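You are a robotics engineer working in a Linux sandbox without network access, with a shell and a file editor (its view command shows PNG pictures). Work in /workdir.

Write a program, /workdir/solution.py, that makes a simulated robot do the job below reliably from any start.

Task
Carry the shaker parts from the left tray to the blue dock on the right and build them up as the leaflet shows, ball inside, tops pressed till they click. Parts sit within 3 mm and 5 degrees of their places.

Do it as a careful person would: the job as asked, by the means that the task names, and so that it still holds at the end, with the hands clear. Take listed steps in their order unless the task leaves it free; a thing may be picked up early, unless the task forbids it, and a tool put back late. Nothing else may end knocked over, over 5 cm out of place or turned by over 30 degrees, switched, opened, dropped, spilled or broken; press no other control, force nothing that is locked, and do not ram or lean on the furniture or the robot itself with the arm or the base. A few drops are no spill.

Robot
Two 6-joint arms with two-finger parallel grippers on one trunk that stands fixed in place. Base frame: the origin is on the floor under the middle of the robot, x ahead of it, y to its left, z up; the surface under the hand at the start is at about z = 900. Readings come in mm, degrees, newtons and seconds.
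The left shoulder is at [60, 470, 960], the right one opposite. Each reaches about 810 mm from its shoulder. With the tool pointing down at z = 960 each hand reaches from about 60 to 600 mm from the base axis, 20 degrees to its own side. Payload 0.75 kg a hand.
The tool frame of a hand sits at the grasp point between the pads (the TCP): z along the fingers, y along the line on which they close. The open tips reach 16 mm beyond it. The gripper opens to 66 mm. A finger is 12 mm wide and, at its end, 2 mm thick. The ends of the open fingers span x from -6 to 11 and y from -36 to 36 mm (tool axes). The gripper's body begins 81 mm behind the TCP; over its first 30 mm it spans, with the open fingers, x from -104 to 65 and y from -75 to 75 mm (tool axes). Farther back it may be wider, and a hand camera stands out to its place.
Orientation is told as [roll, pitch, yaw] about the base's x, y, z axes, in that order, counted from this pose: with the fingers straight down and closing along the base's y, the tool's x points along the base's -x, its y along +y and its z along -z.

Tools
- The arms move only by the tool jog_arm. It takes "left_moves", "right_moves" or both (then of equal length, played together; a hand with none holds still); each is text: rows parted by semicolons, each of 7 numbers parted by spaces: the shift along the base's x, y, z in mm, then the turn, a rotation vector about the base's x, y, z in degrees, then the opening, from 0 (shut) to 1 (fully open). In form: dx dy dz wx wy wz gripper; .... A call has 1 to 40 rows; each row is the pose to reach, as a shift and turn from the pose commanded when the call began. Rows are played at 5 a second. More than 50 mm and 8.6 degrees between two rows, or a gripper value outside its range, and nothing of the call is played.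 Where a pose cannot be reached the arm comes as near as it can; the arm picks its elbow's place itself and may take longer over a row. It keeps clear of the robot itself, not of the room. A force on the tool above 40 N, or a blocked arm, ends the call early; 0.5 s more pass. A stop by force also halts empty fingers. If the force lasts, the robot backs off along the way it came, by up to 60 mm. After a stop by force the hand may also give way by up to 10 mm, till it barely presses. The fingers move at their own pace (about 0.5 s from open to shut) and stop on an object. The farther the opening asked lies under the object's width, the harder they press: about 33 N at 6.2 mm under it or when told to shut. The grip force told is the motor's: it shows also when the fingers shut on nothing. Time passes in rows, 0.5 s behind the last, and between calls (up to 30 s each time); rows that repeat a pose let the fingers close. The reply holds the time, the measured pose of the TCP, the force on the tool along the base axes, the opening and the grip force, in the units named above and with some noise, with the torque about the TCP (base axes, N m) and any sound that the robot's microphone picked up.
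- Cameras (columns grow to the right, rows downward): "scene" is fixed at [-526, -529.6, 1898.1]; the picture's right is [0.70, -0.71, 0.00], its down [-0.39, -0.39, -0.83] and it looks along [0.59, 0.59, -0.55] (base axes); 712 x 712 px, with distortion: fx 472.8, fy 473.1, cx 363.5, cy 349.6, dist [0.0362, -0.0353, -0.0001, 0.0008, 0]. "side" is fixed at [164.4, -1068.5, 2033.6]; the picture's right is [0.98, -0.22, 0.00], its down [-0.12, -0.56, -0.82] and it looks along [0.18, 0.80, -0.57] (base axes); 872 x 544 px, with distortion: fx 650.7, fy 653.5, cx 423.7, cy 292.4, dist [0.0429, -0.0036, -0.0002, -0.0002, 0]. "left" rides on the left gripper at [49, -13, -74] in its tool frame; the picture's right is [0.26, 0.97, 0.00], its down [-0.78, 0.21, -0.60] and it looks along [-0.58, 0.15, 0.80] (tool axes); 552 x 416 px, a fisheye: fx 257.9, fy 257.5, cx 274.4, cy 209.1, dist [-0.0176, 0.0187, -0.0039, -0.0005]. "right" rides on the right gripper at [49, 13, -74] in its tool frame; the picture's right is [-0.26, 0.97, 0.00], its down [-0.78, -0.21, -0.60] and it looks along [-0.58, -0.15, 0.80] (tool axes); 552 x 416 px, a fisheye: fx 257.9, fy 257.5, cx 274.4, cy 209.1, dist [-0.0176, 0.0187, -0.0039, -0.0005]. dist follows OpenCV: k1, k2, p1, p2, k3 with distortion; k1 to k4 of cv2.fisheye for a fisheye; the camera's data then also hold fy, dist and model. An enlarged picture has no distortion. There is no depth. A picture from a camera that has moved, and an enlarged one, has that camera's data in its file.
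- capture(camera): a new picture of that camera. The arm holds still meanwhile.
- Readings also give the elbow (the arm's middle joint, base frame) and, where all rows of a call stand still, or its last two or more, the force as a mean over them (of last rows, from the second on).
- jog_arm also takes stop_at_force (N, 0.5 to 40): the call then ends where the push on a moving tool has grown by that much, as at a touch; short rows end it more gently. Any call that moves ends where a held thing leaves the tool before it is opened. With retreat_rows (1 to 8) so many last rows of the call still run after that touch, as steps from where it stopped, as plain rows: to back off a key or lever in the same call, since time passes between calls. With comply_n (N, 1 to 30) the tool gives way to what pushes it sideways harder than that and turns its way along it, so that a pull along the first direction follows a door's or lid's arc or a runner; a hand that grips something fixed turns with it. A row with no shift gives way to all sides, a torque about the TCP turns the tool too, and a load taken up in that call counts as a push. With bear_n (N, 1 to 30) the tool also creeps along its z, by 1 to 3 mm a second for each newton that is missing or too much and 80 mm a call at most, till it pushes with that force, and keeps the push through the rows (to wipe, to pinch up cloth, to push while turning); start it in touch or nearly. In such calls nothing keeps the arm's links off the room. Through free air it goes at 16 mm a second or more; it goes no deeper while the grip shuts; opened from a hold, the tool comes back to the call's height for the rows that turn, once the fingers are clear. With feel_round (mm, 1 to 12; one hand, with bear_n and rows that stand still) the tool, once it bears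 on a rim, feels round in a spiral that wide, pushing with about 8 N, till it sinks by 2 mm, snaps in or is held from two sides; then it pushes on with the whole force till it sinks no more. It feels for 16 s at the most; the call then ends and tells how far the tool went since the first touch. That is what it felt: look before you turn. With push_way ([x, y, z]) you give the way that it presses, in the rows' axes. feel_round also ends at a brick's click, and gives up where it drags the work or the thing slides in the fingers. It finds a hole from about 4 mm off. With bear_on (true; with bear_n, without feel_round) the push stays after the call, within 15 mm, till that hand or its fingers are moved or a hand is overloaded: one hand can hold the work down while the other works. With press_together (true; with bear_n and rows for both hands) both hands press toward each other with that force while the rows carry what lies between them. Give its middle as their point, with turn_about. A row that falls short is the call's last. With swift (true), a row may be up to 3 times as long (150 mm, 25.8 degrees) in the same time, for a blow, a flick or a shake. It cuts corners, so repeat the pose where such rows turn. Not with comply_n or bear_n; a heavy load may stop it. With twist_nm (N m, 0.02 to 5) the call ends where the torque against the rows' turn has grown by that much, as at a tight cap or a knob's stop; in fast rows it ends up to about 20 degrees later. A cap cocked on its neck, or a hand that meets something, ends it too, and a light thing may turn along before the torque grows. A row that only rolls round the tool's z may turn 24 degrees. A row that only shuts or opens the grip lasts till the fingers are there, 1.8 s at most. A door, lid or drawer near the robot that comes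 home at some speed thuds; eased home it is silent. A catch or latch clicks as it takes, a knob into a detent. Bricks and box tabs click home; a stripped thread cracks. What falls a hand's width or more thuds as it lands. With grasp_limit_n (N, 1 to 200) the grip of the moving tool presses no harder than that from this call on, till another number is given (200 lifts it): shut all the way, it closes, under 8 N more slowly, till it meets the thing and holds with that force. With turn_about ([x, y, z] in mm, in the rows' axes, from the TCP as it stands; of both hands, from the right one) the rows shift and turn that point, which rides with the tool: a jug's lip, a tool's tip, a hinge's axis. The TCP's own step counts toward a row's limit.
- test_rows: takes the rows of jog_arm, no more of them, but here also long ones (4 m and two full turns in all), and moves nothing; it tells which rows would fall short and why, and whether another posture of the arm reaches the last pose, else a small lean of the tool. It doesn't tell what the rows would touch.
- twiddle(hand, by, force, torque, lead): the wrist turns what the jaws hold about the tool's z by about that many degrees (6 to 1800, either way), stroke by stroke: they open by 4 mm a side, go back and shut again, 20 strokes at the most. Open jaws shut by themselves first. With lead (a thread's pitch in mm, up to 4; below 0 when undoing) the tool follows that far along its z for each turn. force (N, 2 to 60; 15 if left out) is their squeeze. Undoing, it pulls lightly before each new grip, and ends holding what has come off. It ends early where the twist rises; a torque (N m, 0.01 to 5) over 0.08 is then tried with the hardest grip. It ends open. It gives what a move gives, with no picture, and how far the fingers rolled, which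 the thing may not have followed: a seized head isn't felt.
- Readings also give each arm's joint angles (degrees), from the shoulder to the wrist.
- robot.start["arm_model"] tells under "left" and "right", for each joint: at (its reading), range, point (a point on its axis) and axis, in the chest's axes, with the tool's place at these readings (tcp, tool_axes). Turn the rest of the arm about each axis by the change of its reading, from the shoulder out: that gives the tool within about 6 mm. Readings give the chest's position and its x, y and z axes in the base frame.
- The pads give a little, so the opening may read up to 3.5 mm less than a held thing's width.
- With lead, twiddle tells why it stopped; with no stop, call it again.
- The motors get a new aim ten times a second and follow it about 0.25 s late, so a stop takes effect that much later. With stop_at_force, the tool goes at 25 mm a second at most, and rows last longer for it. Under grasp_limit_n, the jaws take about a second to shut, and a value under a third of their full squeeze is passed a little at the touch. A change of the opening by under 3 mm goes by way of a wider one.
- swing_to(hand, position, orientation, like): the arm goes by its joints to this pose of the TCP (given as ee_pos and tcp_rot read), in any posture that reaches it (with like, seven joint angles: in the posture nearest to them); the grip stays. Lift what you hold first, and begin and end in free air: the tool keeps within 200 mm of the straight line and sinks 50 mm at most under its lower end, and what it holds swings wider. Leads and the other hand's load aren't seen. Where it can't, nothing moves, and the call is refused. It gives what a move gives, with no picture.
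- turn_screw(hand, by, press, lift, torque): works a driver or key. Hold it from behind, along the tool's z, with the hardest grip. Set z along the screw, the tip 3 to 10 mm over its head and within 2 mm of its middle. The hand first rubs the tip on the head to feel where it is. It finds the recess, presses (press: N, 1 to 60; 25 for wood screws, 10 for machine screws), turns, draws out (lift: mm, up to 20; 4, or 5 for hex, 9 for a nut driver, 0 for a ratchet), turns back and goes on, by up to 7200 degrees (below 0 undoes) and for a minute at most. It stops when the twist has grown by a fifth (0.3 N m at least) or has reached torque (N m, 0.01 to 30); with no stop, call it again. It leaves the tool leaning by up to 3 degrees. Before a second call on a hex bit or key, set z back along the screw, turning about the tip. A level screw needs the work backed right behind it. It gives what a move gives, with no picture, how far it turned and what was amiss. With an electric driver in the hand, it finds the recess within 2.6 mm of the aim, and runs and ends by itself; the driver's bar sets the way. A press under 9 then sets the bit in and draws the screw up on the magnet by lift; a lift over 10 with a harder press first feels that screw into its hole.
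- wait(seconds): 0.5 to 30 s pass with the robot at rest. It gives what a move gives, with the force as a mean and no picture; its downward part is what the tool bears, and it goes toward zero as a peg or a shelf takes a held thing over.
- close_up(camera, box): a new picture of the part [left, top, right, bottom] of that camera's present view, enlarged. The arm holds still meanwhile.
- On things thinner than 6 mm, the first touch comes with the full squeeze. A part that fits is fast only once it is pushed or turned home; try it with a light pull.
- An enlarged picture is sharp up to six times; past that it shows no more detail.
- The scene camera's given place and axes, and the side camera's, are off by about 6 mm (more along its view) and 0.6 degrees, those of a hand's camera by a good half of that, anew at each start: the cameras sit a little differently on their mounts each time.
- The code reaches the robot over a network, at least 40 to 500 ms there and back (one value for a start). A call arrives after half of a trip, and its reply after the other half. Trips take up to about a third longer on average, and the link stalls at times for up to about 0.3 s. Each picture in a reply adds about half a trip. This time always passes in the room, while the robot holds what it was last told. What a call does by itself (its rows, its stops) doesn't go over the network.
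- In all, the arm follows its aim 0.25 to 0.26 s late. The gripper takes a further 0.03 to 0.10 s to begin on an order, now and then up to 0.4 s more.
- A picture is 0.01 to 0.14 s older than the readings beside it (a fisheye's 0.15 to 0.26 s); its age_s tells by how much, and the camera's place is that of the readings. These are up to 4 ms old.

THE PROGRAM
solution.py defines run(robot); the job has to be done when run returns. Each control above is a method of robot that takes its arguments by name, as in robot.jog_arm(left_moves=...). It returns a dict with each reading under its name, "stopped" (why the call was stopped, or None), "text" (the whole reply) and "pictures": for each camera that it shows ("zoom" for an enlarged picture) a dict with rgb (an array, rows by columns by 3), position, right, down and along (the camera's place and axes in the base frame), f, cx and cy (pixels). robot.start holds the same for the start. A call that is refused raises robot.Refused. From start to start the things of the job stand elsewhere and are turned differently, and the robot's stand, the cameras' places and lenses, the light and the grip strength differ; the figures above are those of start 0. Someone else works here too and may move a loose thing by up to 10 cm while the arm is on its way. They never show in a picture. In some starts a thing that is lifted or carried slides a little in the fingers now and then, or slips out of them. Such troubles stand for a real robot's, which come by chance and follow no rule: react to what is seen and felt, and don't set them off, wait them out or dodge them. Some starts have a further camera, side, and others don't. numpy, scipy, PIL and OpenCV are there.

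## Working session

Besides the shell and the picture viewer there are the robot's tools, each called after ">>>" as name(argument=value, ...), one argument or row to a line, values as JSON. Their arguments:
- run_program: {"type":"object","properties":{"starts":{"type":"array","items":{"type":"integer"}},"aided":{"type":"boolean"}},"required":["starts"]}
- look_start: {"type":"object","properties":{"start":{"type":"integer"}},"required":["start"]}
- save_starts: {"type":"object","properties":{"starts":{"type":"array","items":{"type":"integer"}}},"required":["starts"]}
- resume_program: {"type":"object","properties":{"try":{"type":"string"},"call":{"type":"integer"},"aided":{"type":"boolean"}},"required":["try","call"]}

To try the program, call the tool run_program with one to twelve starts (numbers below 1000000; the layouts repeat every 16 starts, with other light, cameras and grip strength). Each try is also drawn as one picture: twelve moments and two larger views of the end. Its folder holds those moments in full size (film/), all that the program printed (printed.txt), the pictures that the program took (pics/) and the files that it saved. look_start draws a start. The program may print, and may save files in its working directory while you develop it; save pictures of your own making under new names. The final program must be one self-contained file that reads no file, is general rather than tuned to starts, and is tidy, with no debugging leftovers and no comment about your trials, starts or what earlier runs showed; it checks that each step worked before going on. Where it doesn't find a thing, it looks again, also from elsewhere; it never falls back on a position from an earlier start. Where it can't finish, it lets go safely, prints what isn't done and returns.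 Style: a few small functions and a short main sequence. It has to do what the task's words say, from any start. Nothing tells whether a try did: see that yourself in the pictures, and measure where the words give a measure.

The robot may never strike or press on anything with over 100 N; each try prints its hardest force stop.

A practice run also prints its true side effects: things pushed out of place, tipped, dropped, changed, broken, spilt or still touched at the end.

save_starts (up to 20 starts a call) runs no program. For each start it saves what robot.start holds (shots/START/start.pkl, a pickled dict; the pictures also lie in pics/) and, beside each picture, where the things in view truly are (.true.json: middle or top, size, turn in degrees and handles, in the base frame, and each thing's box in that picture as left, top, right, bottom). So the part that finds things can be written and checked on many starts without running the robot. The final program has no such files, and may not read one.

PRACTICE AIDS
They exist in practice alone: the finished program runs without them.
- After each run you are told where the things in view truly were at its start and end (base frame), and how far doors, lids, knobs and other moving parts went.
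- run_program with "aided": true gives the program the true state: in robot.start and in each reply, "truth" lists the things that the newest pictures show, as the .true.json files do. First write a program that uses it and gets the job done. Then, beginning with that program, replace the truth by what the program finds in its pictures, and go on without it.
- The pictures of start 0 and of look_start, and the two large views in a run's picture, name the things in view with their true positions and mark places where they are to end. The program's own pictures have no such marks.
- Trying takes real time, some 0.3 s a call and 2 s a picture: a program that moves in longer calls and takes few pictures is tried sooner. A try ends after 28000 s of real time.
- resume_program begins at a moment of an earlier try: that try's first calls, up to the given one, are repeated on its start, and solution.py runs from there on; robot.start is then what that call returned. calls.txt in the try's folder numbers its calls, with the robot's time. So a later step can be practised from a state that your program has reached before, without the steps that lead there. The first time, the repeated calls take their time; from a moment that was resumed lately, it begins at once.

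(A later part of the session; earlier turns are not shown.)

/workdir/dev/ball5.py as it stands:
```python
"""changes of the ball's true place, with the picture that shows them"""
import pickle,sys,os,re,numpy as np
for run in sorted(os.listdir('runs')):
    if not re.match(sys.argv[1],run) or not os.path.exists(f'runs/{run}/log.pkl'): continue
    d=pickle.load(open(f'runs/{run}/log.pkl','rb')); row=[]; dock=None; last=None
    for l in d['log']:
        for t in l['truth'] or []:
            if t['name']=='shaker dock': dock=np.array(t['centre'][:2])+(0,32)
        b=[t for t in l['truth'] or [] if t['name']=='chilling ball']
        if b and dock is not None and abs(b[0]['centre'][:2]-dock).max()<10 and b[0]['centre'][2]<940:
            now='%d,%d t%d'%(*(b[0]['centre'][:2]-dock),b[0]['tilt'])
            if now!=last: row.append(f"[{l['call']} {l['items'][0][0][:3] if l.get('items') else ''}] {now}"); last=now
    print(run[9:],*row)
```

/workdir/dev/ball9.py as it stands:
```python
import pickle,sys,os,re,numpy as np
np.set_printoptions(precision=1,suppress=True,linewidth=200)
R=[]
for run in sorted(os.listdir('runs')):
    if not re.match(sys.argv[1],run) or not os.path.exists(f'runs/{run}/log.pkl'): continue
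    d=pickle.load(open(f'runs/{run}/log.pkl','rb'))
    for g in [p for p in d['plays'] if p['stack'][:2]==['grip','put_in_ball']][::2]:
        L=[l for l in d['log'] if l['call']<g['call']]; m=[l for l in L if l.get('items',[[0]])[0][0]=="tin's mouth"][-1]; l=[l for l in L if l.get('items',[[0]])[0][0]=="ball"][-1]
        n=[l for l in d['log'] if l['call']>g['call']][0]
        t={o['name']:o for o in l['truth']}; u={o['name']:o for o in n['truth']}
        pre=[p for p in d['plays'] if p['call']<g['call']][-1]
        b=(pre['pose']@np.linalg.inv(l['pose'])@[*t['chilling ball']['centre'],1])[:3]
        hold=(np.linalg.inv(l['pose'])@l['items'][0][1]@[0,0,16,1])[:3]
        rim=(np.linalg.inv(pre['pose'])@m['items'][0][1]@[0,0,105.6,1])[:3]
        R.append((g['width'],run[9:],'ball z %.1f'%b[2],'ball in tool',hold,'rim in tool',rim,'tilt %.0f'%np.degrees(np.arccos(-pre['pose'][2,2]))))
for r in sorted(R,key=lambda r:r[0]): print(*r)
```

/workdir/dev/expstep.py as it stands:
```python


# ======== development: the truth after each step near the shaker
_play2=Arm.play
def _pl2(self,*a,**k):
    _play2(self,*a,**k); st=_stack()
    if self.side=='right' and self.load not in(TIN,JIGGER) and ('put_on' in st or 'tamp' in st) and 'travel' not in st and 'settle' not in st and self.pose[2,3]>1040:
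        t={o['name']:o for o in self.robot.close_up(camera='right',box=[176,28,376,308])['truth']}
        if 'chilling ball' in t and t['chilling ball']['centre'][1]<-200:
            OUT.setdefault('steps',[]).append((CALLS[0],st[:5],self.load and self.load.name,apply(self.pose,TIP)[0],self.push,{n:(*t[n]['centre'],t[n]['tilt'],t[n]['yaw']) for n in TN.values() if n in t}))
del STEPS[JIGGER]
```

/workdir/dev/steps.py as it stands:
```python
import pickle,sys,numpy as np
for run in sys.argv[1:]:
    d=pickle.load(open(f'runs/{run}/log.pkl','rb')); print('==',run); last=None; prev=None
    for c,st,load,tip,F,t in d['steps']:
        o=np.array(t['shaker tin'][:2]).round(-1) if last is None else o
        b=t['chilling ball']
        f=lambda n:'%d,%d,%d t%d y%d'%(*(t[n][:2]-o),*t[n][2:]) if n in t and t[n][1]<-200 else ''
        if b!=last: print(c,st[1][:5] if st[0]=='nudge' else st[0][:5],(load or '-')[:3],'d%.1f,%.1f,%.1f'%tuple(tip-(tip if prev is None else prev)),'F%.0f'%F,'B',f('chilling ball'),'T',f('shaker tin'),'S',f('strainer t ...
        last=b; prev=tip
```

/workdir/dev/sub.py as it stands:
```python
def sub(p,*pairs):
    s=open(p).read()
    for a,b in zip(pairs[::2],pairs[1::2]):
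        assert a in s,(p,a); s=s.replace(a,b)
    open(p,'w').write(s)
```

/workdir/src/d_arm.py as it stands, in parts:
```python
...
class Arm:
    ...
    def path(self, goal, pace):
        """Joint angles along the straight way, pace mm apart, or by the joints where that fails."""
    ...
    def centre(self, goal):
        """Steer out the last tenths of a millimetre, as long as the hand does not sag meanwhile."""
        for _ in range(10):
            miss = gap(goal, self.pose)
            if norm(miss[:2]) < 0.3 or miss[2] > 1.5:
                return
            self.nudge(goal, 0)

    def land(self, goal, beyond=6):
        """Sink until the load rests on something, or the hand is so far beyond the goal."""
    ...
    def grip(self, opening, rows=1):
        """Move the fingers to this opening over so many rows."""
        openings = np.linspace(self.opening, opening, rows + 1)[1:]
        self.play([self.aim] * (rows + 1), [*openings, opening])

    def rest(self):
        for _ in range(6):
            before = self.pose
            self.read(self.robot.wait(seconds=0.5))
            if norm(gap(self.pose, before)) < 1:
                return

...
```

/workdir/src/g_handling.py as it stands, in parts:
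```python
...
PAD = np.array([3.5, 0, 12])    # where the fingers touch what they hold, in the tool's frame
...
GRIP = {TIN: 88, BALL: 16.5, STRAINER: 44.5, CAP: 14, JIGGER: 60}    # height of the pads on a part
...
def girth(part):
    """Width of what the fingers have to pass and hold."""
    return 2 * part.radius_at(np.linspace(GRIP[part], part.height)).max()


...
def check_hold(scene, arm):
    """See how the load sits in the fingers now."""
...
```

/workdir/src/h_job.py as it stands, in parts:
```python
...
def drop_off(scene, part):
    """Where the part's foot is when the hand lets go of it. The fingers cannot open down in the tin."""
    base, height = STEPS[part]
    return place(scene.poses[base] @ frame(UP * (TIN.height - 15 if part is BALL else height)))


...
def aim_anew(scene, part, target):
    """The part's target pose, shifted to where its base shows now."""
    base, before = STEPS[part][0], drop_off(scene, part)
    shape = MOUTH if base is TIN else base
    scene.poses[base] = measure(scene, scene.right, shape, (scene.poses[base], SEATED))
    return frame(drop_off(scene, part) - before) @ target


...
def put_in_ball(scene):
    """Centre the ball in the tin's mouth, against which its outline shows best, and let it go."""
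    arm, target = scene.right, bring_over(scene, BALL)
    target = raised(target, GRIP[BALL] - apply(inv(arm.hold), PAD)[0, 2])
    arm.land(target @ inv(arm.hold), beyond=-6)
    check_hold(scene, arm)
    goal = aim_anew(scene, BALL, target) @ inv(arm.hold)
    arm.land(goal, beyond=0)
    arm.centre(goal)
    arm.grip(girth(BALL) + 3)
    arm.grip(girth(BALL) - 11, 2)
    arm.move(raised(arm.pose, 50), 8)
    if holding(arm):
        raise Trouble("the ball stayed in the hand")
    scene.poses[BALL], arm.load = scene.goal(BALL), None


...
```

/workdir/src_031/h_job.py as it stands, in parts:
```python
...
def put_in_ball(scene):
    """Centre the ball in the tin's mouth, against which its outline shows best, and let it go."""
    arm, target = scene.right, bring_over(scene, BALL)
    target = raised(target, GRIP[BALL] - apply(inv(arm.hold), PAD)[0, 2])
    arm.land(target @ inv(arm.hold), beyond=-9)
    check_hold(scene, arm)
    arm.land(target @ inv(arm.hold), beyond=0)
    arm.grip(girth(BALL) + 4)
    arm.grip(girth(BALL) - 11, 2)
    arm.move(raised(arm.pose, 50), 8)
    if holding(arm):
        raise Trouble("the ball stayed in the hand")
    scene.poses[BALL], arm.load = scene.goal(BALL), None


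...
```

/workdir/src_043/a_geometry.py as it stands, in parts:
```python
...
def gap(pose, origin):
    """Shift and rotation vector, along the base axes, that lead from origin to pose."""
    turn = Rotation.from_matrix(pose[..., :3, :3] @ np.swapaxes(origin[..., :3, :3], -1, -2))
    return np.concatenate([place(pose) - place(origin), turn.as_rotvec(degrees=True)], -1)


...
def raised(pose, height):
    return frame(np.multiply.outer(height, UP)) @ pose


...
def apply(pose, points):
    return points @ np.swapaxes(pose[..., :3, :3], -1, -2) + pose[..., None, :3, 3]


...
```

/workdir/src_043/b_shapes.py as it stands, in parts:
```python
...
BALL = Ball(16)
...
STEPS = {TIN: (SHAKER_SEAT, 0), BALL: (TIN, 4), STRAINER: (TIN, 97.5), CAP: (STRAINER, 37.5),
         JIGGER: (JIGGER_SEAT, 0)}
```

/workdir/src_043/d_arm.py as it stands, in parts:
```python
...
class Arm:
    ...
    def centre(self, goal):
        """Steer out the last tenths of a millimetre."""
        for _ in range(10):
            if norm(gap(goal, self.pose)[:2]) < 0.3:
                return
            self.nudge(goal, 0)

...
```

>>> run_program(
  starts=[9608,9609,9611,7201,8088,7210],
  aided=true,
)

```text
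start 9608: the program ran to its end; ended at 663 s after 543 calls; force stops 0; side effects: none; picture: runs/050_start9608/film.png
truly, at the start (base frame, mm): shaker tin middle [522.0, 101.0, 953.0], turned 84.0 degrees; chilling ball middle [429.0, 315.0, 920.0], turned 92.0 degrees; copper jigger middle [384.0, 204.0, 939.0], turned 165.0 degrees; strainer top middle [307.0, 154.0, 930.0], turned -96.0 degrees; shaker cap middle [514.0, 290.0, 911.0], turned 132.0 degrees; plastic cup middle [350.0, 510.0, 944.0], turned -90.0 degrees; drying tray middle [352.0, 239.0, 906.0], turned -96.0 degrees; plastic cup middle [460.0, 510.0, 944.0], turned 10.0 degrees; shaker dock middle [370.0, -370.0, 920.0], turned -90.0 degrees; plastic cup middle [420.0, 600.0, 944.0], turned -40.0 degrees; plastic cup middle [310.0, 610.0, 944.0], turned 60.0 degrees; lane one send button middle [600.0, 437.0, 902.0], slid to -0.0 (shut 0.0, open 2.0); lane two send button middle [571.0, 202.0, 902.0], slid to -0.0 (shut 0.0, open 2.0); jigger middle [550.0, 630.0, 944.0], turned -90.0 degrees; lane five send button middle [579.0, -494.0, 902.0], slid to -0.0 (shut 0.0, open 2.0); sponge middle [320.0, -810.0, 916.0]
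truly, at the end (base frame, mm): shaker tin middle [371.0, -338.0, 969.0], turned 25.0 degrees; chilling ball middle [372.0, -339.0, 936.0], turned 0.0 degrees; copper jigger middle [384.0, 204.0, 939.0], turned 165.0 degrees; strainer top middle [371.0, -338.0, 1039.0], turned -140.0 degrees; shaker cap middle [371.0, -338.0, 1062.0], turned 41.0 degrees; plastic cup middle [350.0, 510.0, 944.0], turned -90.0 degrees; shaker dock middle [370.0, -370.0, 920.0], turned -90.0 degrees; plastic cup middle [310.0, 610.0, 944.0], turned 60.0 degrees; plastic cup middle [460.0, 510.0, 944.0], turned 10.0 degrees; plastic cup middle [420.0, 600.0, 944.0], turned -40.0 degrees; drying tray middle [352.0, 239.0, 906.0], turned -96.0 degrees; tall glass middle [350.0, 740.0, 975.0], turned -90.0 degrees; lid middle [530.0, 750.0, 1129.0], turned -70.0 degrees
truly, parts that move: lane one send button slides from 0 (shut) to 2 (open) mm: -0 at the start, -0 to -0 on the way, -0 at the end; lane two send button slides from 0 (shut) to 2 (open) mm: -0 at the start, -0 to -0 on the way, -0 at the end; lane five send button slides from 0 (shut) to 2 (open) mm: -0 at the start, -0 to -0 on the way, -0 at the end; lane three send button slides from 0 (shut) to 2 (open) mm: -0 at the start, -0 to -0 on the way, -0 at the end; lane four send button slides from 0 (shut) to 2 (open) mm: -0 at the start, -0 to -0 on the way, -0 at the end
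Mishap: the strainer does not show where it was expected.
The shaker is built.

start 9609: the program ran to its end; ended at 793 s after 657 calls; force stops 0; side effects: none; picture: runs/050_start9609/film.png
truly, at the start (base frame, mm): shaker tin middle [543.0, 366.0, 953.0], turned 15.0 degrees; chilling ball middle [444.0, 314.0, 921.0], turned -93.0 degrees; copper jigger middle [410.0, 173.0, 939.0], turned 179.0 degrees; strainer top middle [331.0, 205.0, 930.0], turned 93.0 degrees; shaker cap middle [422.0, 89.0, 911.0], turned -171.0 degrees; drying tray middle [394.0, 272.0, 906.0], turned -93.0 degrees; plastic cup middle [400.0, 510.0, 944.0], turned -90.0 degrees; plastic cup middle [510.0, 510.0, 944.0], turned 10.0 degrees; lane two send button middle [621.0, 202.0, 902.0], slid to -0.0 (shut 0.0, open 2.0); lane three send button middle [607.0, -30.0, 902.0], slid to -0.0 (shut 0.0, open 2.0); plastic cup middle [360.0, 610.0, 944.0], turned 60.0 degrees; shaker dock middle [420.0, -370.0, 920.0], turned -90.0 degrees; plastic cup middle [470.0, 600.0, 944.0], turned -40.0 degrees; lane four send button middle [611.0, -262.0, 902.0], slid to -0.0 (shut 0.0, open 2.0)
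truly, at the end (base frame, mm): shaker tin middle [421.0, -338.0, 969.0], turned -80.0 degrees; chilling ball middle [420.0, -339.0, 936.0], turned -178.0 degrees; copper jigger middle [410.0, 173.0, 939.0], turned 179.0 degrees; strainer top middle [421.0, -338.0, 1039.0], turned 45.0 degrees; shaker cap middle [421.0, -338.0, 1062.0], turned 130.0 degrees; plastic cup middle [400.0, 510.0, 944.0], turned -90.0 degrees; plastic cup middle [360.0, 610.0, 944.0], turned 60.0 degrees; shaker dock middle [420.0, -370.0, 920.0], turned -90.0 degrees; drying tray middle [394.0, 272.0, 906.0], turned -93.0 degrees; plastic cup middle [510.0, 510.0, 944.0], turned 10.0 degrees; plastic cup middle [470.0, 600.0, 944.0], turned -40.0 degrees; tall glass middle [400.0, 740.0, 975.0], turned -90.0 degrees
truly, parts that move: lane two send button slides from 0 (shut) to 2 (open) mm: -0 at the start, -0 to -0 on the way, -0 at the end; lane three send button slides from 0 (shut) to 2 (open) mm: -0 at the start, -0 to -0 on the way, -0 at the end; lane four send button slides from 0 (shut) to 2 (open) mm: -0 at the start, -0 to -0 on the way, -0 at the end; lane one send button slides from 0 (shut) to 2 (open) mm: -0 at the start, -0 to -0 on the way, -0 at the end; shaker lid turns from 0 (shut) to 100 (open) degrees: 100 at the start, 100 to 100 on the way, 100 at the end; lane five send button slides from 0 (shut) to 2 (open) mm: -0 at the start, -0 to -0 on the way, -0 at the end
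Mishap: the tin does not show where it was expected.
The shaker is built.

start 9611: the program ran to its end; ended at 678 s after 523 calls; force stops 0; side effects: none; picture: runs/050_start9611/film.png
truly, at the start (base frame, mm): shaker tin middle [324.0, 387.0, 957.0], turned 34.0 degrees; chilling ball middle [524.0, 407.0, 916.0], turned -58.0 degrees; copper jigger middle [319.0, 70.0, 935.0], turned -126.0 degrees; strainer top middle [313.0, 270.0, 930.0], turned 103.0 degrees; shaker cap middle [418.0, 314.0, 915.0], turned -22.0 degrees; drying tray middle [346.0, 341.0, 906.0], turned -90.0 degrees; shaker dock middle [370.0, -320.0, 920.0], turned -90.0 degrees; plastic cup middle [350.0, 560.0, 944.0], turned -90.0 degrees; sponge middle [320.0, -760.0, 916.0]; lane five send button middle [579.0, -444.0, 902.0], slid to -0.0 (shut 0.0, open 2.0); plastic cup middle [460.0, 560.0, 944.0], turned 10.0 degrees; lane two send button middle [571.0, 252.0, 902.0], slid to -0.0 (shut 0.0, open 2.0); plastic cup middle [310.0, 660.0, 944.0], turned 60.0 degrees; plastic cup middle [420.0, 650.0, 944.0], turned -40.0 degrees; lane four send button middle [561.0, -211.0, 902.0], slid to -0.0 (shut 0.0, open 2.0)
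truly, at the end (base frame, mm): shaker tin middle [371.0, -287.0, 969.0], turned -44.0 degrees; chilling ball middle [372.0, -289.0, 936.0], turned -135.0 degrees; copper jigger middle [319.0, 70.0, 935.0], turned -126.0 degrees; strainer top middle [371.0, -287.0, 1039.0], turned 46.0 degrees; shaker cap middle [371.0, -287.0, 1062.0], turned -47.0 degrees; plastic cup middle [350.0, 560.0, 944.0], turned -90.0 degrees; drying tray middle [346.0, 341.0, 906.0], turned -90.0 degrees; shaker dock middle [370.0, -320.0, 920.0], turned -90.0 degrees; plastic cup middle [310.0, 660.0, 944.0], turned 60.0 degrees; plastic cup middle [460.0, 560.0, 944.0], turned 10.0 degrees; plastic cup middle [420.0, 650.0, 944.0], turned -40.0 degrees; sponge middle [320.0, -760.0, 916.0]; lane five send button middle [579.0, -444.0, 902.0], slid to -0.0 (shut 0.0, open 2.0)
truly, parts that move: lane five send button slides from 0 (shut) to 2 (open) mm: -0 at the start, -0 to -0 on the way, -0 at the end; lane two send button slides from 0 (shut) to 2 (open) mm: -0 at the start, -0 to -0 on the way, -0 at the end; lane four send button slides from 0 (shut) to 2 (open) mm: -0 at the start, -0 to -0 on the way, -0 at the end; lane three send button slides from 0 (shut) to 2 (open) mm: -0 at the start, -0 to -0 on the way, -0 at the end; lane one send button slides from 0 (shut) to 2 (open) mm: -0 at the start, -0 to -0 on the way, -0 at the end; shaker lid turns from 0 (shut) to 100 (open) degrees: 100 at the start, 100 to 100 on the way, 100 at the end
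The shaker is built.

start 7201: the program ran to its end; ended at 758 s after 514 calls; force stops 0; side effects: none; picture: runs/050_start7201/film.png
truly, at the start (base frame, mm): shaker tin middle [588.0, 390.0, 953.0], turned 57.0 degrees; chilling ball middle [487.0, 454.0, 920.0], turned 18.0 degrees; copper jigger middle [537.0, 42.0, 935.0], turned 157.0 degrees; strainer top middle [447.0, 254.0, 930.0], turned -135.0 degrees; shaker cap middle [376.0, 454.0, 915.0], turned 140.0 degrees; drying tray middle [447.0, 341.0, 906.0], turned -90.0 degrees; plastic cup middle [450.0, 560.0, 944.0], turned -90.0 degrees; plastic cup middle [560.0, 560.0, 944.0], turned 10.0 degrees; plastic cup middle [410.0, 660.0, 944.0], turned 60.0 degrees; shaker dock middle [470.0, -320.0, 920.0], turned -90.0 degrees; plastic cup middle [520.0, 650.0, 944.0], turned -40.0 degrees; sponge middle [420.0, -760.0, 916.0]; lane two send button middle [671.0, 252.0, 902.0], slid to -0.0 (shut 0.0, open 2.0); lane one send button middle [700.0, 487.0, 902.0], slid to -0.0 (shut 0.0, open 2.0); tall glass middle [450.0, 790.0, 975.0], turned -90.0 degrees
truly, at the end (base frame, mm): shaker tin middle [471.0, -288.0, 969.0], turned -10.0 degrees; chilling ball middle [471.0, -289.0, 936.0], turned -148.0 degrees; copper jigger middle [537.0, 42.0, 935.0], turned 157.0 degrees; strainer top middle [471.0, -288.0, 1039.0], turned 177.0 degrees; shaker cap middle [471.0, -288.0, 1062.0], turned 66.0 degrees; plastic cup middle [450.0, 560.0, 944.0], turned -90.0 degrees; drying tray middle [447.0, 341.0, 906.0], turned -90.0 degrees; shaker dock middle [470.0, -320.0, 920.0], turned -90.0 degrees; plastic cup middle [410.0, 660.0, 944.0], turned 60.0 degrees; plastic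 cup middle [560.0, 560.0, 944.0], turned 10.0 degrees; plastic cup middle [520.0, 650.0, 944.0], turned -40.0 degrees
truly, parts that move: lane two send button slides from 0 (shut) to 2 (open) mm: -0 at the start, -0 to -0 on the way, -0 at the end; lane one send button slides from 0 (shut) to 2 (open) mm: -0 at the start, -0 to -0 on the way, -0 at the end; lane three send button slides from 0 (shut) to 2 (open) mm: -0 at the start, -0 to -0 on the way, -0 at the end; shaker lid turns from 0 (shut) to 100 (open) degrees: 100 at the start, 100 to 100 on the way, 100 at the end; lane four send button slides from 0 (shut) to 2 (open) mm: -0 at the start, -0 to -0 on the way, -0 at the end; lane five send button slides from 0 (shut) to 2 (open) mm: -0 at the start, -0 to -0 on the way, -0 at the end
The shaker is built.

start 8088: the program ran to its end; ended at 674 s after 506 calls; force stops 0; side effects: none; picture: runs/050_start8088/film.png
truly, at the start (base frame, mm): shaker tin middle [522.0, 101.0, 953.0], turned 84.0 degrees; chilling ball middle [429.0, 315.0, 920.0], turned 92.0 degrees; copper jigger middle [384.0, 204.0, 939.0], turned 165.0 degrees; strainer top middle [307.0, 154.0, 930.0], turned -96.0 degrees; shaker cap middle [514.0, 290.0, 911.0], turned 132.0 degrees; drying tray middle [352.0, 239.0, 906.0], turned -96.0 degrees; shaker dock middle [370.0, -370.0, 920.0], turned -90.0 degrees; plastic cup middle [350.0, 510.0, 944.0], turned -90.0 degrees; plastic cup middle [460.0, 510.0, 944.0], turned 10.0 degrees; lane two send button middle [571.0, 202.0, 902.0], slid to -0.0 (shut 0.0, open 2.0); lane five send button middle [579.0, -494.0, 902.0], slid to -0.0 (shut 0.0, open 2.0); plastic cup middle [310.0, 610.0,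 944.0], turned 60.0 degrees; plastic cup middle [420.0, 600.0, 944.0], turned -40.0 degrees; sponge middle [320.0, -810.0, 916.0]; lane four send button middle [561.0, -261.0, 902.0], slid to -0.0 (shut 0.0, open 2.0); lane one send button middle [600.0, 437.0, 902.0], slid to -0.0 (shut 0.0, open 2.0)
truly, at the end (base frame, mm): shaker tin middle [371.0, -337.0, 969.0], turned 23.0 degrees; chilling ball middle [374.0, -337.0, 936.0], turned -4.0 degrees; copper jigger middle [384.0, 204.0, 939.0], turned 165.0 degrees; strainer top middle [371.0, -337.0, 1039.0], turned -142.0 degrees; shaker cap middle [371.0, -337.0, 1062.0], turned 58.0 degrees; plastic cup middle [350.0, 510.0, 944.0], turned -90.0 degrees; shaker dock middle [370.0, -370.0, 920.0], turned -90.0 degrees; plastic cup middle [310.0, 610.0, 944.0], turned 60.0 degrees; plastic cup middle [460.0, 510.0, 944.0], turned 10.0 degrees; plastic cup middle [420.0, 600.0, 944.0], turned -40.0 degrees; drying tray middle [352.0, 239.0, 906.0], turned -96.0 degrees; tall glass middle [350.0, 740.0, 975.0], turned -90.0 degrees; lid middle [530.0, 750.0, 1129.0], turned -70.0 degrees
truly, parts that move: lane two send button slides from 0 (shut) to 2 (open) mm: -0 at the start, -0 to -0 on the way, -0 at the end; lane five send button slides from 0 (shut) to 2 (open) mm: -0 at the start, -0 to -0 on the way, -0 at the end; lane four send button slides from 0 (shut) to 2 (open) mm: -0 at the start, -0 to -0 on the way, -0 at the end; lane one send button slides from 0 (shut) to 2 (open) mm: -0 at the start, -0 to -0 on the way, -0 at the end; lane three send button slides from 0 (shut) to 2 (open) mm: -0 at the start, -0 to -0 on the way, -0 at the end
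The shaker is built.

start 7210: the program ran to its end; ended at 735 s after 553 calls; force stops 0; side effects: none; picture: runs/050_start7210/film.png
truly, at the start (base frame, mm): shaker tin middle [475.0, 257.0, 957.0], turned -111.0 degrees; chilling ball middle [574.0, 243.0, 920.0], turned 158.0 degrees; copper jigger middle [553.0, 13.0, 935.0], turned 98.0 degrees; strainer top middle [418.0, 80.0, 930.0], turned -111.0 degrees; shaker cap middle [513.0, 143.0, 915.0], turned -161.0 degrees; tall glass middle [450.0, 640.0, 975.0], turned -90.0 degrees; plastic cup middle [410.0, 510.0, 944.0], turned 60.0 degrees; lid middle [630.0, 650.0, 1129.0], turned -70.0 degrees; orange juice bottle middle [630.0, 650.0, 1016.0], turned -70.0 degrees; plastic cup middle [520.0, 500.0, 944.0], turned -40.0 degrees; drying tray middle [483.0, 152.0, 906.0], turned -111.0 degrees; plastic cup middle [450.0, 410.0, 944.0], turned -90.0 degrees; jigger middle [650.0, 530.0, 944.0], turned -90.0 degrees; lane three send button middle [657.0, -130.0, 902.0], slid to -0.0 (shut 0.0, open 2.0); plastic cup middle [560.0, 410.0, 944.0], turned 10.0 degrees
truly, at the end (base frame, mm): shaker tin middle [470.0, -438.0, 969.0], turned 165.0 degrees; chilling ball middle [469.0, -437.0, 936.0], turned 149.0 degrees; copper jigger middle [553.0, 13.0, 935.0], turned 98.0 degrees; strainer top middle [470.0, -438.0, 1039.0], turned -136.0 degrees; shaker cap middle [470.0, -438.0, 1062.0], turned 145.0 degrees; plastic cup middle [410.0, 510.0, 944.0], turned 60.0 degrees; plastic cup middle [450.0, 410.0, 944.0], turned -90.0 degrees; shaker dock middle [470.0, -470.0, 920.0], turned -90.0 degrees; tall glass middle [450.0, 640.0, 975.0], turned -90.0 degrees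; plastic cup middle [520.0, 500.0, 944.0], turned -40.0 degrees; plastic cup middle [560.0, 410.0, 944.0], turned 10.0 degrees; lid middle [630.0, 650.0, 1129.0], turned -70.0 degrees
truly, parts that move: lane three send button slides from 0 (shut) to 2 (open) mm: -0 at the start, -0 to -0 on the way, -0 at the end; lane two send button slides from 0 (shut) to 2 (open) mm: -0 at the start, -0 to -0 on the way, -0 at the end; lane one send button slides from 0 (shut) to 2 (open) mm: -0 at the start, -0 to -0 on the way, -0 at the end; lane four send button slides from 0 (shut) to 2 (open) mm: -0 at the start, -0 to -0 on the way, -0 at the end; lane five send button slides from 0 (shut) to 2 (open) mm: -0 at the start, -0 to -0 on the way, -0 at the end
Mishap: the right arm was stopped: stopped in row 10 (right hand): the held thing left the tool; the commanded pose is now the measured one.
The shaker is built.
```

```bash
cd /workdir; python dev/steps.py 050_start9608 050_start9611 050_start8088 050_start9609 050_start7201| sed 's/,936//; s/,969//; s/\(T [^S]*t[0-9]*\) y[-0-9]*/\1/; s/\(S [^C]*t[0-9]*\) y[-0-9]*/\1/; s/\(C .*t[0-9]*\) y[-0-9]*/\1/'; python dev/ball5.py 050; python dev/ball9.py 050; grep -c thud runs/050*/out.txt
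```

```text
== 050_start9608
7201 [256 bal] 1,0 t1 [380 str] 1,-1 t2 [475 cap] 1,-1 t3 [481 cap] 2,-1 t3 [510 cap] 1,-1 t4
7210 [252 bal] 0,1 t4 [384 str] 0,1 t3 [390 str] 1,1 t2 [422 str] -1,1 t8 [518 cap] -1,1 t7 [549 cap] -1,1 t8
8088 [257 bal] 3,1 t0 [351 str] 4,1 t2 [382 str] 4,1 t1 [473 cap] 4,1 t2 [502 cap] 4,1 t3
9608 [256 bal] 1,0 t1 [373 str] 1,0 t2 [539 cap] 2,-1 t2
9609 [405 bal] 0,-1 t3 [524 str] 0,-1 t2 [630 cap] -1,-1 t1 [653 cap] 0,-1 t2
9611 [255 bal] 1,0 t3 [387 str] 1,-1 t4 [490 cap] 2,-1 t4 [519 cap] 2,-1 t5
30.2 9609 ball z 1021.4 ball in tool [ 2.   0.2 11.4] rim in tool [ 1.7  0.6 11.4] tilt 10
34.2 9611 ball z 1018.6 ball in tool [ 3.9  0.  11.8] rim in tool [3.9 0.6 9.4] tilt 1
34.4 7210 ball z 1019.0 ball in tool [ 4.6 -0.1 13.8] rim in tool [ 4.4 -0.3 12. ] tilt 5
34.4 8088 ball z 1019.1 ball in tool [ 4.7  0.3 10.2] rim in tool [5.6 0.6 8.8] tilt 2
35.1 7201 ball z 1022.3 ball in tool [ 3.8  0.5 11.5] rim in tool [ 3.8  0.5 12.6] tilt 11
35.2 9608 ball z 1016.9 ball in tool [ 3.5  0.3 11.8] rim in tool [3.2 0.4 8.7] tilt 0
runs/050_start7201/out.txt:0
runs/050_start7210/out.txt:0
runs/050_start8088/out.txt:0
runs/050_start9608/out.txt:0
runs/050_start9609/out.txt:0
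runs/050_start9611/out.txt:0Traceback (most recent call last):
  File "/workdir/dev/steps.py", line 4, in <module>
    for c,st,load,tip,F,t in d['steps']:
                             ~^^^^^^^^^
KeyError: 'steps'
```

```bash
cd /workdir && python - <<'E'
import sys; sys.path[:0]=['dev']
from sub import sub
sub('src/h_job.py','TIN.height - 15','TIN.height - 12','''    target = raised(target, GRIP[BALL] - apply(inv(arm.hold), PAD)[0, 2])
    arm.land(target @ inv(arm.hold), beyond=-6)
    check_hold(scene, arm)
    goal = aim_anew(scene, BALL, target) @ inv(arm.hold)
    arm.land(goal, beyond=0)
    arm.centre(goal)
    arm.grip(girth(BALL) + 3)
''','''    arm.land(target @ inv(arm.hold), beyond=0)
    check_hold(scene, arm)
    arm.centre(aim_anew(scene, BALL, target) @ inv(arm.hold))
    arm.grip(girth(BALL) + 3)
    arm.rest()
''')
sub('src/d_arm.py','''        """Steer out the last tenths of a millimetre, as long as the hand does not sag meanwhile."""
        for _ in range(10):
            miss = gap(goal, self.pose)
            if norm(miss[:2]) < 0.3 or miss[2] > 1.5:
''','''        """Steer out the last tenths of a millimetre."""
        for _ in range(10):
            if norm(gap(goal, self.pose)[:2]) < 0.3:
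''')
sub('dev/expstep.py','del STEPS','Arm.play=_pl2\ndel STEPS')
E
bash dev/build.sh fast dev/expstep.py
```

```text
(no output)
```

>>> run_program(
  starts=[9608,9611,7201,8088],
  aided=true,
)

```text
start 9608: the program ran to its end; ended at 882 s after 755 calls; force stops 0; side effects: none; picture: runs/051_start9608/film.png
truly, at the start (base frame, mm): shaker tin middle [522.0, 101.0, 953.0], turned 84.0 degrees; chilling ball middle [429.0, 315.0, 920.0], turned 92.0 degrees; copper jigger middle [384.0, 204.0, 939.0], turned 165.0 degrees; strainer top middle [307.0, 154.0, 930.0], turned -96.0 degrees; shaker cap middle [514.0, 290.0, 911.0], turned 132.0 degrees; plastic cup middle [350.0, 510.0, 944.0], turned -90.0 degrees; drying tray middle [352.0, 239.0, 906.0], turned -96.0 degrees; plastic cup middle [460.0, 510.0, 944.0], turned 10.0 degrees; shaker dock middle [370.0, -370.0, 920.0], turned -90.0 degrees; plastic cup middle [420.0, 600.0, 944.0], turned -40.0 degrees; plastic cup middle [310.0, 610.0, 944.0], turned 60.0 degrees; lane one send button middle [600.0, 437.0, 902.0], slid to -0.0 (shut 0.0, open 2.0); lane two send button middle [571.0, 202.0, 902.0], slid to -0.0 (shut 0.0, open 2.0); jigger middle [550.0, 630.0, 944.0], turned -90.0 degrees; lane five send button middle [579.0, -494.0, 902.0], slid to -0.0 (shut 0.0, open 2.0); sponge middle [320.0, -810.0, 916.0]
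truly, at the end (base frame, mm): shaker tin middle [370.0, -338.0, 969.0], turned 128.0 degrees; chilling ball middle [371.0, -338.0, 936.0], turned -2.0 degrees; copper jigger middle [384.0, 204.0, 939.0], turned 165.0 degrees; strainer top middle [370.0, -338.0, 1039.0], turned -143.0 degrees; shaker cap middle [370.0, -338.0, 1062.0], turned 57.0 degrees; plastic cup middle [350.0, 510.0, 944.0], turned -90.0 degrees; shaker dock middle [370.0, -370.0, 920.0], turned -90.0 degrees; plastic cup middle [310.0, 610.0, 944.0], turned 60.0 degrees; plastic cup middle [460.0, 510.0, 944.0], turned 10.0 degrees; plastic cup middle [420.0, 600.0, 944.0], turned -40.0 degrees; drying tray middle [352.0, 239.0, 906.0], turned -96.0 degrees; tall glass middle [350.0, 740.0, 975.0], turned -90.0 degrees; lid middle [530.0, 750.0, 1129.0], turned -70.0 degrees; lane five send button middle [579.0, -494.0, 902.0], slid to -0.0 (shut 0.0, open 2.0)
truly, parts that move: lane one send button slides from 0 (shut) to 2 (open) mm: -0 at the start, -0 to -0 on the way, -0 at the end; lane two send button slides from 0 (shut) to 2 (open) mm: -0 at the start, -0 to -0 on the way, -0 at the end; lane five send button slides from 0 (shut) to 2 (open) mm: -0 at the start, -0 to -0 on the way, -0 at the end; lane three send button slides from 0 (shut) to 2 (open) mm: -0 at the start, -0 to -0 on the way, -0 at the end; lane four send button slides from 0 (shut) to 2 (open) mm: -0 at the start, -0 to -0 on the way, -0 at the end
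Mishap: the left arm was stopped: stopped in row 11 (left hand): the held thing left the tool; the commanded pose is now the measured one.
Mishap: the tin does not show where it was expected.
Mishap: the tin does not show where it was expected.
Mishap: the right arm was stopped: stopped in row 11 (right hand): the held thing left the tool; the commanded pose is now the measured one.
The shaker is built.

start 9611: the program ran to its end; ended at 691 s after 596 calls; force stops 0; side effects: none; picture: runs/051_start9611/film.png
truly, at the start (base frame, mm): shaker tin middle [324.0, 387.0, 957.0], turned 34.0 degrees; chilling ball middle [524.0, 407.0, 916.0], turned -58.0 degrees; copper jigger middle [319.0, 70.0, 935.0], turned -126.0 degrees; strainer top middle [313.0, 270.0, 930.0], turned 103.0 degrees; shaker cap middle [418.0, 314.0, 915.0], turned -22.0 degrees; drying tray middle [346.0, 341.0, 906.0], turned -90.0 degrees; shaker dock middle [370.0, -320.0, 920.0], turned -90.0 degrees; plastic cup middle [350.0, 560.0, 944.0], turned -90.0 degrees; sponge middle [320.0, -760.0, 916.0]; lane five send button middle [579.0, -444.0, 902.0], slid to -0.0 (shut 0.0, open 2.0); plastic cup middle [460.0, 560.0, 944.0], turned 10.0 degrees; lane two send button middle [571.0, 252.0, 902.0], slid to -0.0 (shut 0.0, open 2.0); plastic cup middle [310.0, 660.0, 944.0], turned 60.0 degrees; plastic cup middle [420.0, 650.0, 944.0], turned -40.0 degrees; lane four send button middle [561.0, -211.0, 902.0], slid to -0.0 (shut 0.0, open 2.0)
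truly, at the end (base frame, mm): shaker tin middle [370.0, -288.0, 969.0], turned -47.0 degrees; chilling ball middle [371.0, -289.0, 936.0], turned -87.0 degrees; copper jigger middle [319.0, 70.0, 935.0], turned -126.0 degrees; strainer top middle [370.0, -288.0, 1039.0], turned 56.0 degrees; shaker cap middle [370.0, -288.0, 1062.0], turned -59.0 degrees; plastic cup middle [350.0, 560.0, 944.0], turned -90.0 degrees; drying tray middle [346.0, 341.0, 906.0], turned -90.0 degrees; shaker dock middle [370.0, -320.0, 920.0], turned -90.0 degrees; plastic cup middle [310.0, 660.0, 944.0], turned 60.0 degrees; plastic cup middle [460.0, 560.0, 944.0], turned 10.0 degrees; plastic cup middle [420.0, 650.0, 944.0], turned -40.0 degrees; sponge middle [320.0, -760.0, 916.0]; lane five send button middle [579.0, -444.0, 902.0], slid to -0.0 (shut 0.0, open 2.0)
truly, parts that move: lane five send button slides from 0 (shut) to 2 (open) mm: -0 at the start, -0 to -0 on the way, -0 at the end; lane two send button slides from 0 (shut) to 2 (open) mm: -0 at the start, -0 to -0 on the way, -0 at the end; lane four send button slides from 0 (shut) to 2 (open) mm: -0 at the start, -0 to -0 on the way, -0 at the end; lane three send button slides from 0 (shut) to 2 (open) mm: -0 at the start, -0 to -0 on the way, -0 at the end; lane one send button slides from 0 (shut) to 2 (open) mm: -0 at the start, -0 to -0 on the way, -0 at the end; shaker lid turns from 0 (shut) to 100 (open) degrees: 100 at the start, 100 to 100 on the way, 100 at the end
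The shaker is built.

start 7201: the program ran to its end; ended at 814 s after 598 calls; force stops 0; side effects: none; picture: runs/051_start7201/film.png
truly, at the start (base frame, mm): shaker tin middle [588.0, 390.0, 953.0], turned 57.0 degrees; chilling ball middle [487.0, 454.0, 920.0], turned 18.0 degrees; copper jigger middle [537.0, 42.0, 935.0], turned 157.0 degrees; strainer top middle [447.0, 254.0, 930.0], turned -135.0 degrees; shaker cap middle [376.0, 454.0, 915.0], turned 140.0 degrees; drying tray middle [447.0, 341.0, 906.0], turned -90.0 degrees; plastic cup middle [450.0, 560.0, 944.0], turned -90.0 degrees; plastic cup middle [560.0, 560.0, 944.0], turned 10.0 degrees; plastic cup middle [410.0, 660.0, 944.0], turned 60.0 degrees; shaker dock middle [470.0, -320.0, 920.0], turned -90.0 degrees; plastic cup middle [520.0, 650.0, 944.0], turned -40.0 degrees; sponge middle [420.0, -760.0, 916.0]; lane two send button middle [671.0, 252.0, 902.0], slid to -0.0 (shut 0.0, open 2.0); lane one send button middle [700.0, 487.0, 902.0], slid to -0.0 (shut 0.0, open 2.0); tall glass middle [450.0, 790.0, 975.0], turned -90.0 degrees
truly, at the end (base frame, mm): shaker tin middle [471.0, -288.0, 969.0], turned -10.0 degrees; chilling ball middle [474.0, -290.0, 936.0], turned -146.0 degrees; copper jigger middle [537.0, 42.0, 935.0], turned 157.0 degrees; strainer top middle [471.0, -288.0, 1039.0], turned 178.0 degrees; shaker cap middle [471.0, -288.0, 1062.0], turned 47.0 degrees; plastic cup middle [450.0, 560.0, 944.0], turned -90.0 degrees; shaker dock middle [470.0, -320.0, 920.0], turned -90.0 degrees; drying tray middle [448.0, 338.0, 906.0], turned -91.0 degrees; plastic cup middle [410.0, 660.0, 944.0], turned 60.0 degrees; plastic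 cup middle [560.0, 560.0, 944.0], turned 10.0 degrees; plastic cup middle [520.0, 650.0, 944.0], turned -40.0 degrees
truly, parts that move: lane two send button slides from 0 (shut) to 2 (open) mm: -0 at the start, -0 to -0 on the way, -0 at the end; lane one send button slides from 0 (shut) to 2 (open) mm: -0 at the start, -0 to -0 on the way, -0 at the end; lane three send button slides from 0 (shut) to 2 (open) mm: -0 at the start, -0 to -0 on the way, -0 at the end; shaker lid turns from 0 (shut) to 100 (open) degrees: 100 at the start, 100 to 100 on the way, 100 at the end; lane four send button slides from 0 (shut) to 2 (open) mm: -0 at the start, -0 to -0 on the way, -0 at the end; lane five send button slides from 0 (shut) to 2 (open) mm: -0 at the start, -0 to -0 on the way, -0 at the end
The shaker is built.

start 8088: the program ran to its end; ended at 748 s after 613 calls; force stops 0; side effects: none; picture: runs/051_start8088/film.png
truly, at the start (base frame, mm): shaker tin middle [522.0, 101.0, 953.0], turned 84.0 degrees; chilling ball middle [429.0, 315.0, 920.0], turned 92.0 degrees; copper jigger middle [384.0, 204.0, 939.0], turned 165.0 degrees; strainer top middle [307.0, 154.0, 930.0], turned -96.0 degrees; shaker cap middle [514.0, 290.0, 911.0], turned 132.0 degrees; drying tray middle [352.0, 239.0, 906.0], turned -96.0 degrees; shaker dock middle [370.0, -370.0, 920.0], turned -90.0 degrees; plastic cup middle [350.0, 510.0, 944.0], turned -90.0 degrees; plastic cup middle [460.0, 510.0, 944.0], turned 10.0 degrees; lane two send button middle [571.0, 202.0, 902.0], slid to -0.0 (shut 0.0, open 2.0); lane five send button middle [579.0, -494.0, 902.0], slid to -0.0 (shut 0.0, open 2.0); plastic cup middle [310.0, 610.0,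 944.0], turned 60.0 degrees; plastic cup middle [420.0, 600.0, 944.0], turned -40.0 degrees; sponge middle [320.0, -810.0, 916.0]; lane four send button middle [561.0, -261.0, 902.0], slid to -0.0 (shut 0.0, open 2.0); lane one send button middle [600.0, 437.0, 902.0], slid to -0.0 (shut 0.0, open 2.0)
truly, at the end (base frame, mm): shaker tin middle [371.0, -338.0, 969.0], turned 33.0 degrees; chilling ball middle [372.0, -339.0, 936.0], turned -4.0 degrees; copper jigger middle [384.0, 204.0, 939.0], turned 165.0 degrees; strainer top middle [371.0, -338.0, 1039.0], turned -143.0 degrees; shaker cap middle [371.0, -338.0, 1062.0], turned 59.0 degrees; plastic cup middle [350.0, 510.0, 944.0], turned -90.0 degrees; shaker dock middle [370.0, -370.0, 920.0], turned -90.0 degrees; plastic cup middle [310.0, 610.0, 944.0], turned 60.0 degrees; plastic cup middle [460.0, 510.0, 944.0], turned 10.0 degrees; plastic cup middle [420.0, 600.0, 944.0], turned -40.0 degrees; drying tray middle [352.0, 239.0, 906.0], turned -96.0 degrees; tall glass middle [350.0, 740.0, 975.0], turned -90.0 degrees; lid middle [530.0, 750.0, 1129.0], turned -70.0 degrees
truly, parts that move: lane two send button slides from 0 (shut) to 2 (open) mm: -0 at the start, -0 to -0 on the way, -0 at the end; lane five send button slides from 0 (shut) to 2 (open) mm: -0 at the start, -0 to -0 on the way, -0 at the end; lane four send button slides from 0 (shut) to 2 (open) mm: -0 at the start, -0 to -0 on the way, -0 at the end; lane one send button slides from 0 (shut) to 2 (open) mm: -0 at the start, -0 to -0 on the way, -0 at the end; lane three send button slides from 0 (shut) to 2 (open) mm: -0 at the start, -0 to -0 on the way, -0 at the end
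Mishap: the tin does not show where it was expected.
The shaker is built.
```

```bash
cd /workdir; python dev/steps.py $(ls runs | grep ^051) | sed 's/,936//; s/,969//; s/\(T [^S]*t[0-9]*\) y[-0-9]*/\1/; s/\(S [^C]*t[0-9]*\) y[-0-9]*/\1/; s/\(C .*t[0-9]*\) y[-0-9]*/\1/'; python dev/ball5.py 051; python dev/ball9.py 051; grep -c thud runs/051*/out.txt
```

```text
== 051_start7201
338 follo str d0.0,0.0,0.0 F4 B 2,1 t3 y-147 T 1,2 t0 S 1,0,1066 t1 C 
365 land str d0.3,0.0,-2.8 F2 B 2,1 t4 y-147 T 1,2 t0 S 1,2,1043 t1 C 
371 grip - d-0.3,-0.3,-0.5 F3 B 2,1 t5 y-147 T 1,2 t0 S 1,2,1040 t0 C 
405 press - d0.2,0.1,-0.1 F10 B 2,1 t6 y-147 T 1,2 t0 S 1,2,1040 t0 C 
413 press - d0.2,0.0,-0.0 F16 B 3,1 t6 y-147 T 1,2 t0 S 2,3,1040 t0 C 
528 land cap d0.1,0.0,-0.1 F5 B 3,1 t7 y-147 T 1,2 t0 S 1,2,1039 t0 C 2,2,1075 t1
532 land cap d-0.1,-0.0,-1.7 F4 B 3,1 t8 y-147 T 1,2 t0 S 1,2,1039 t0 C 2,2,1071 t1
536 land cap d0.4,0.1,-0.9 F4 B 3,1 t9 y-146 T 1,2 t0 S 2,2,1039 t0 C 2,2,1068 t1
538 land cap d0.1,0.1,-1.8 F4 B 4,0 t10 y-146 T 1,2 t0 S 2,2,1039 t0 C 2,2,1066 t1
544 grip - d0.3,-0.1,-1.3 F3 B 4,0 t11 y-146 T 1,2 t0 S 1,2,1039 t0 C 1,2,1064 t0
== 051_start8088
354 follo str d0.0,0.0,0.0 F4 B 2,1 t4 y-5 T 1,2 t0 S 1,3,1064 t1 C 
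556 relax cap d-0.1,-0.1,-0.2 F3 B 3,1 t4 y-4 T 1,2 t0 S 1,2,1039 t0 C 2,2,1063 t2
589 press - d-0.3,-0.3,-0.1 F10 B 2,1 t4 y-4 T 1,2 t0 S 1,2,1039 t0 C 0,2,1063 t1
== 051_start9608
523 follo str d0.0,0.0,0.0 F3 B 1,2 t3 y-2 T 0,2 t0 S 0,2,1061 t1 C 
585 press - d0.7,0.4,-0.9 F15 B 1,3 t3 y-2 T 0,2 t0 S 0,2,1039 t0 C 
745 relax - d-0.7,-0.5,0.2 F3 B 1,2 t3 y-2 T 0,2 t0 S 0,2,1039 t0 C 0,2,1062 t0
== 051_start9611
336 follo str d0.0,0.0,0.0 F2 B 1,2 t4 y-87 T 0,2 t0 S 3,2,1066 t1 C 
364 land str d0.8,-0.9,-2.7 F3 B 1,1 t3 y-87 T 0,2 t0 S 0,2,1044 t2 C 
579 press - d-0.2,-0.1,-0.9 F13 B 1,1 t4 y-87 T 0,2 t0 S 0,2,1039 t0 C -1,1,1062 t1
7201 [262 bal] 2,-1 t3 [369 str] 2,-1 t5 [427 str] 3,-1 t6 [542 cap] 4,-2 t11
8088 [278 bal] 2,-1 t4 [554 cap] 3,-1 t4 [609 cap] 2,-1 t4
9608 [399 bal] 1,0 t3 [598 str] 1,1 t3 [751 cap] 1,0 t3
9611 [254 bal] 1,0 t4 [370 str] 1,-1 t3 [592 cap] 1,-1 t4
34.2 7201 ball z 1022.3 ball in tool [ 4.1  0.5 13.2] rim in tool [ 4.5  0.5 14.7] tilt 10
34.3 8088 ball z 1025.4 ball in tool [ 5.1  0.2 11.6] rim in tool [ 5.   1.3 16.4] tilt 1
35.2 9608 ball z 1025.0 ball in tool [ 5.3  0.3 14. ] rim in tool [ 5.5  0.2 17.7] tilt 1
35.4 9611 ball z 1025.2 ball in tool [ 3.1  0.  11.5] rim in tool [ 3.8  0.9 15.7] tilt 1
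runs/051_start7201/out.txt:0
runs/051_start8088/out.txt:1
runs/051_start9608/out.txt:0
runs/051_start9611/out.txt:0
```

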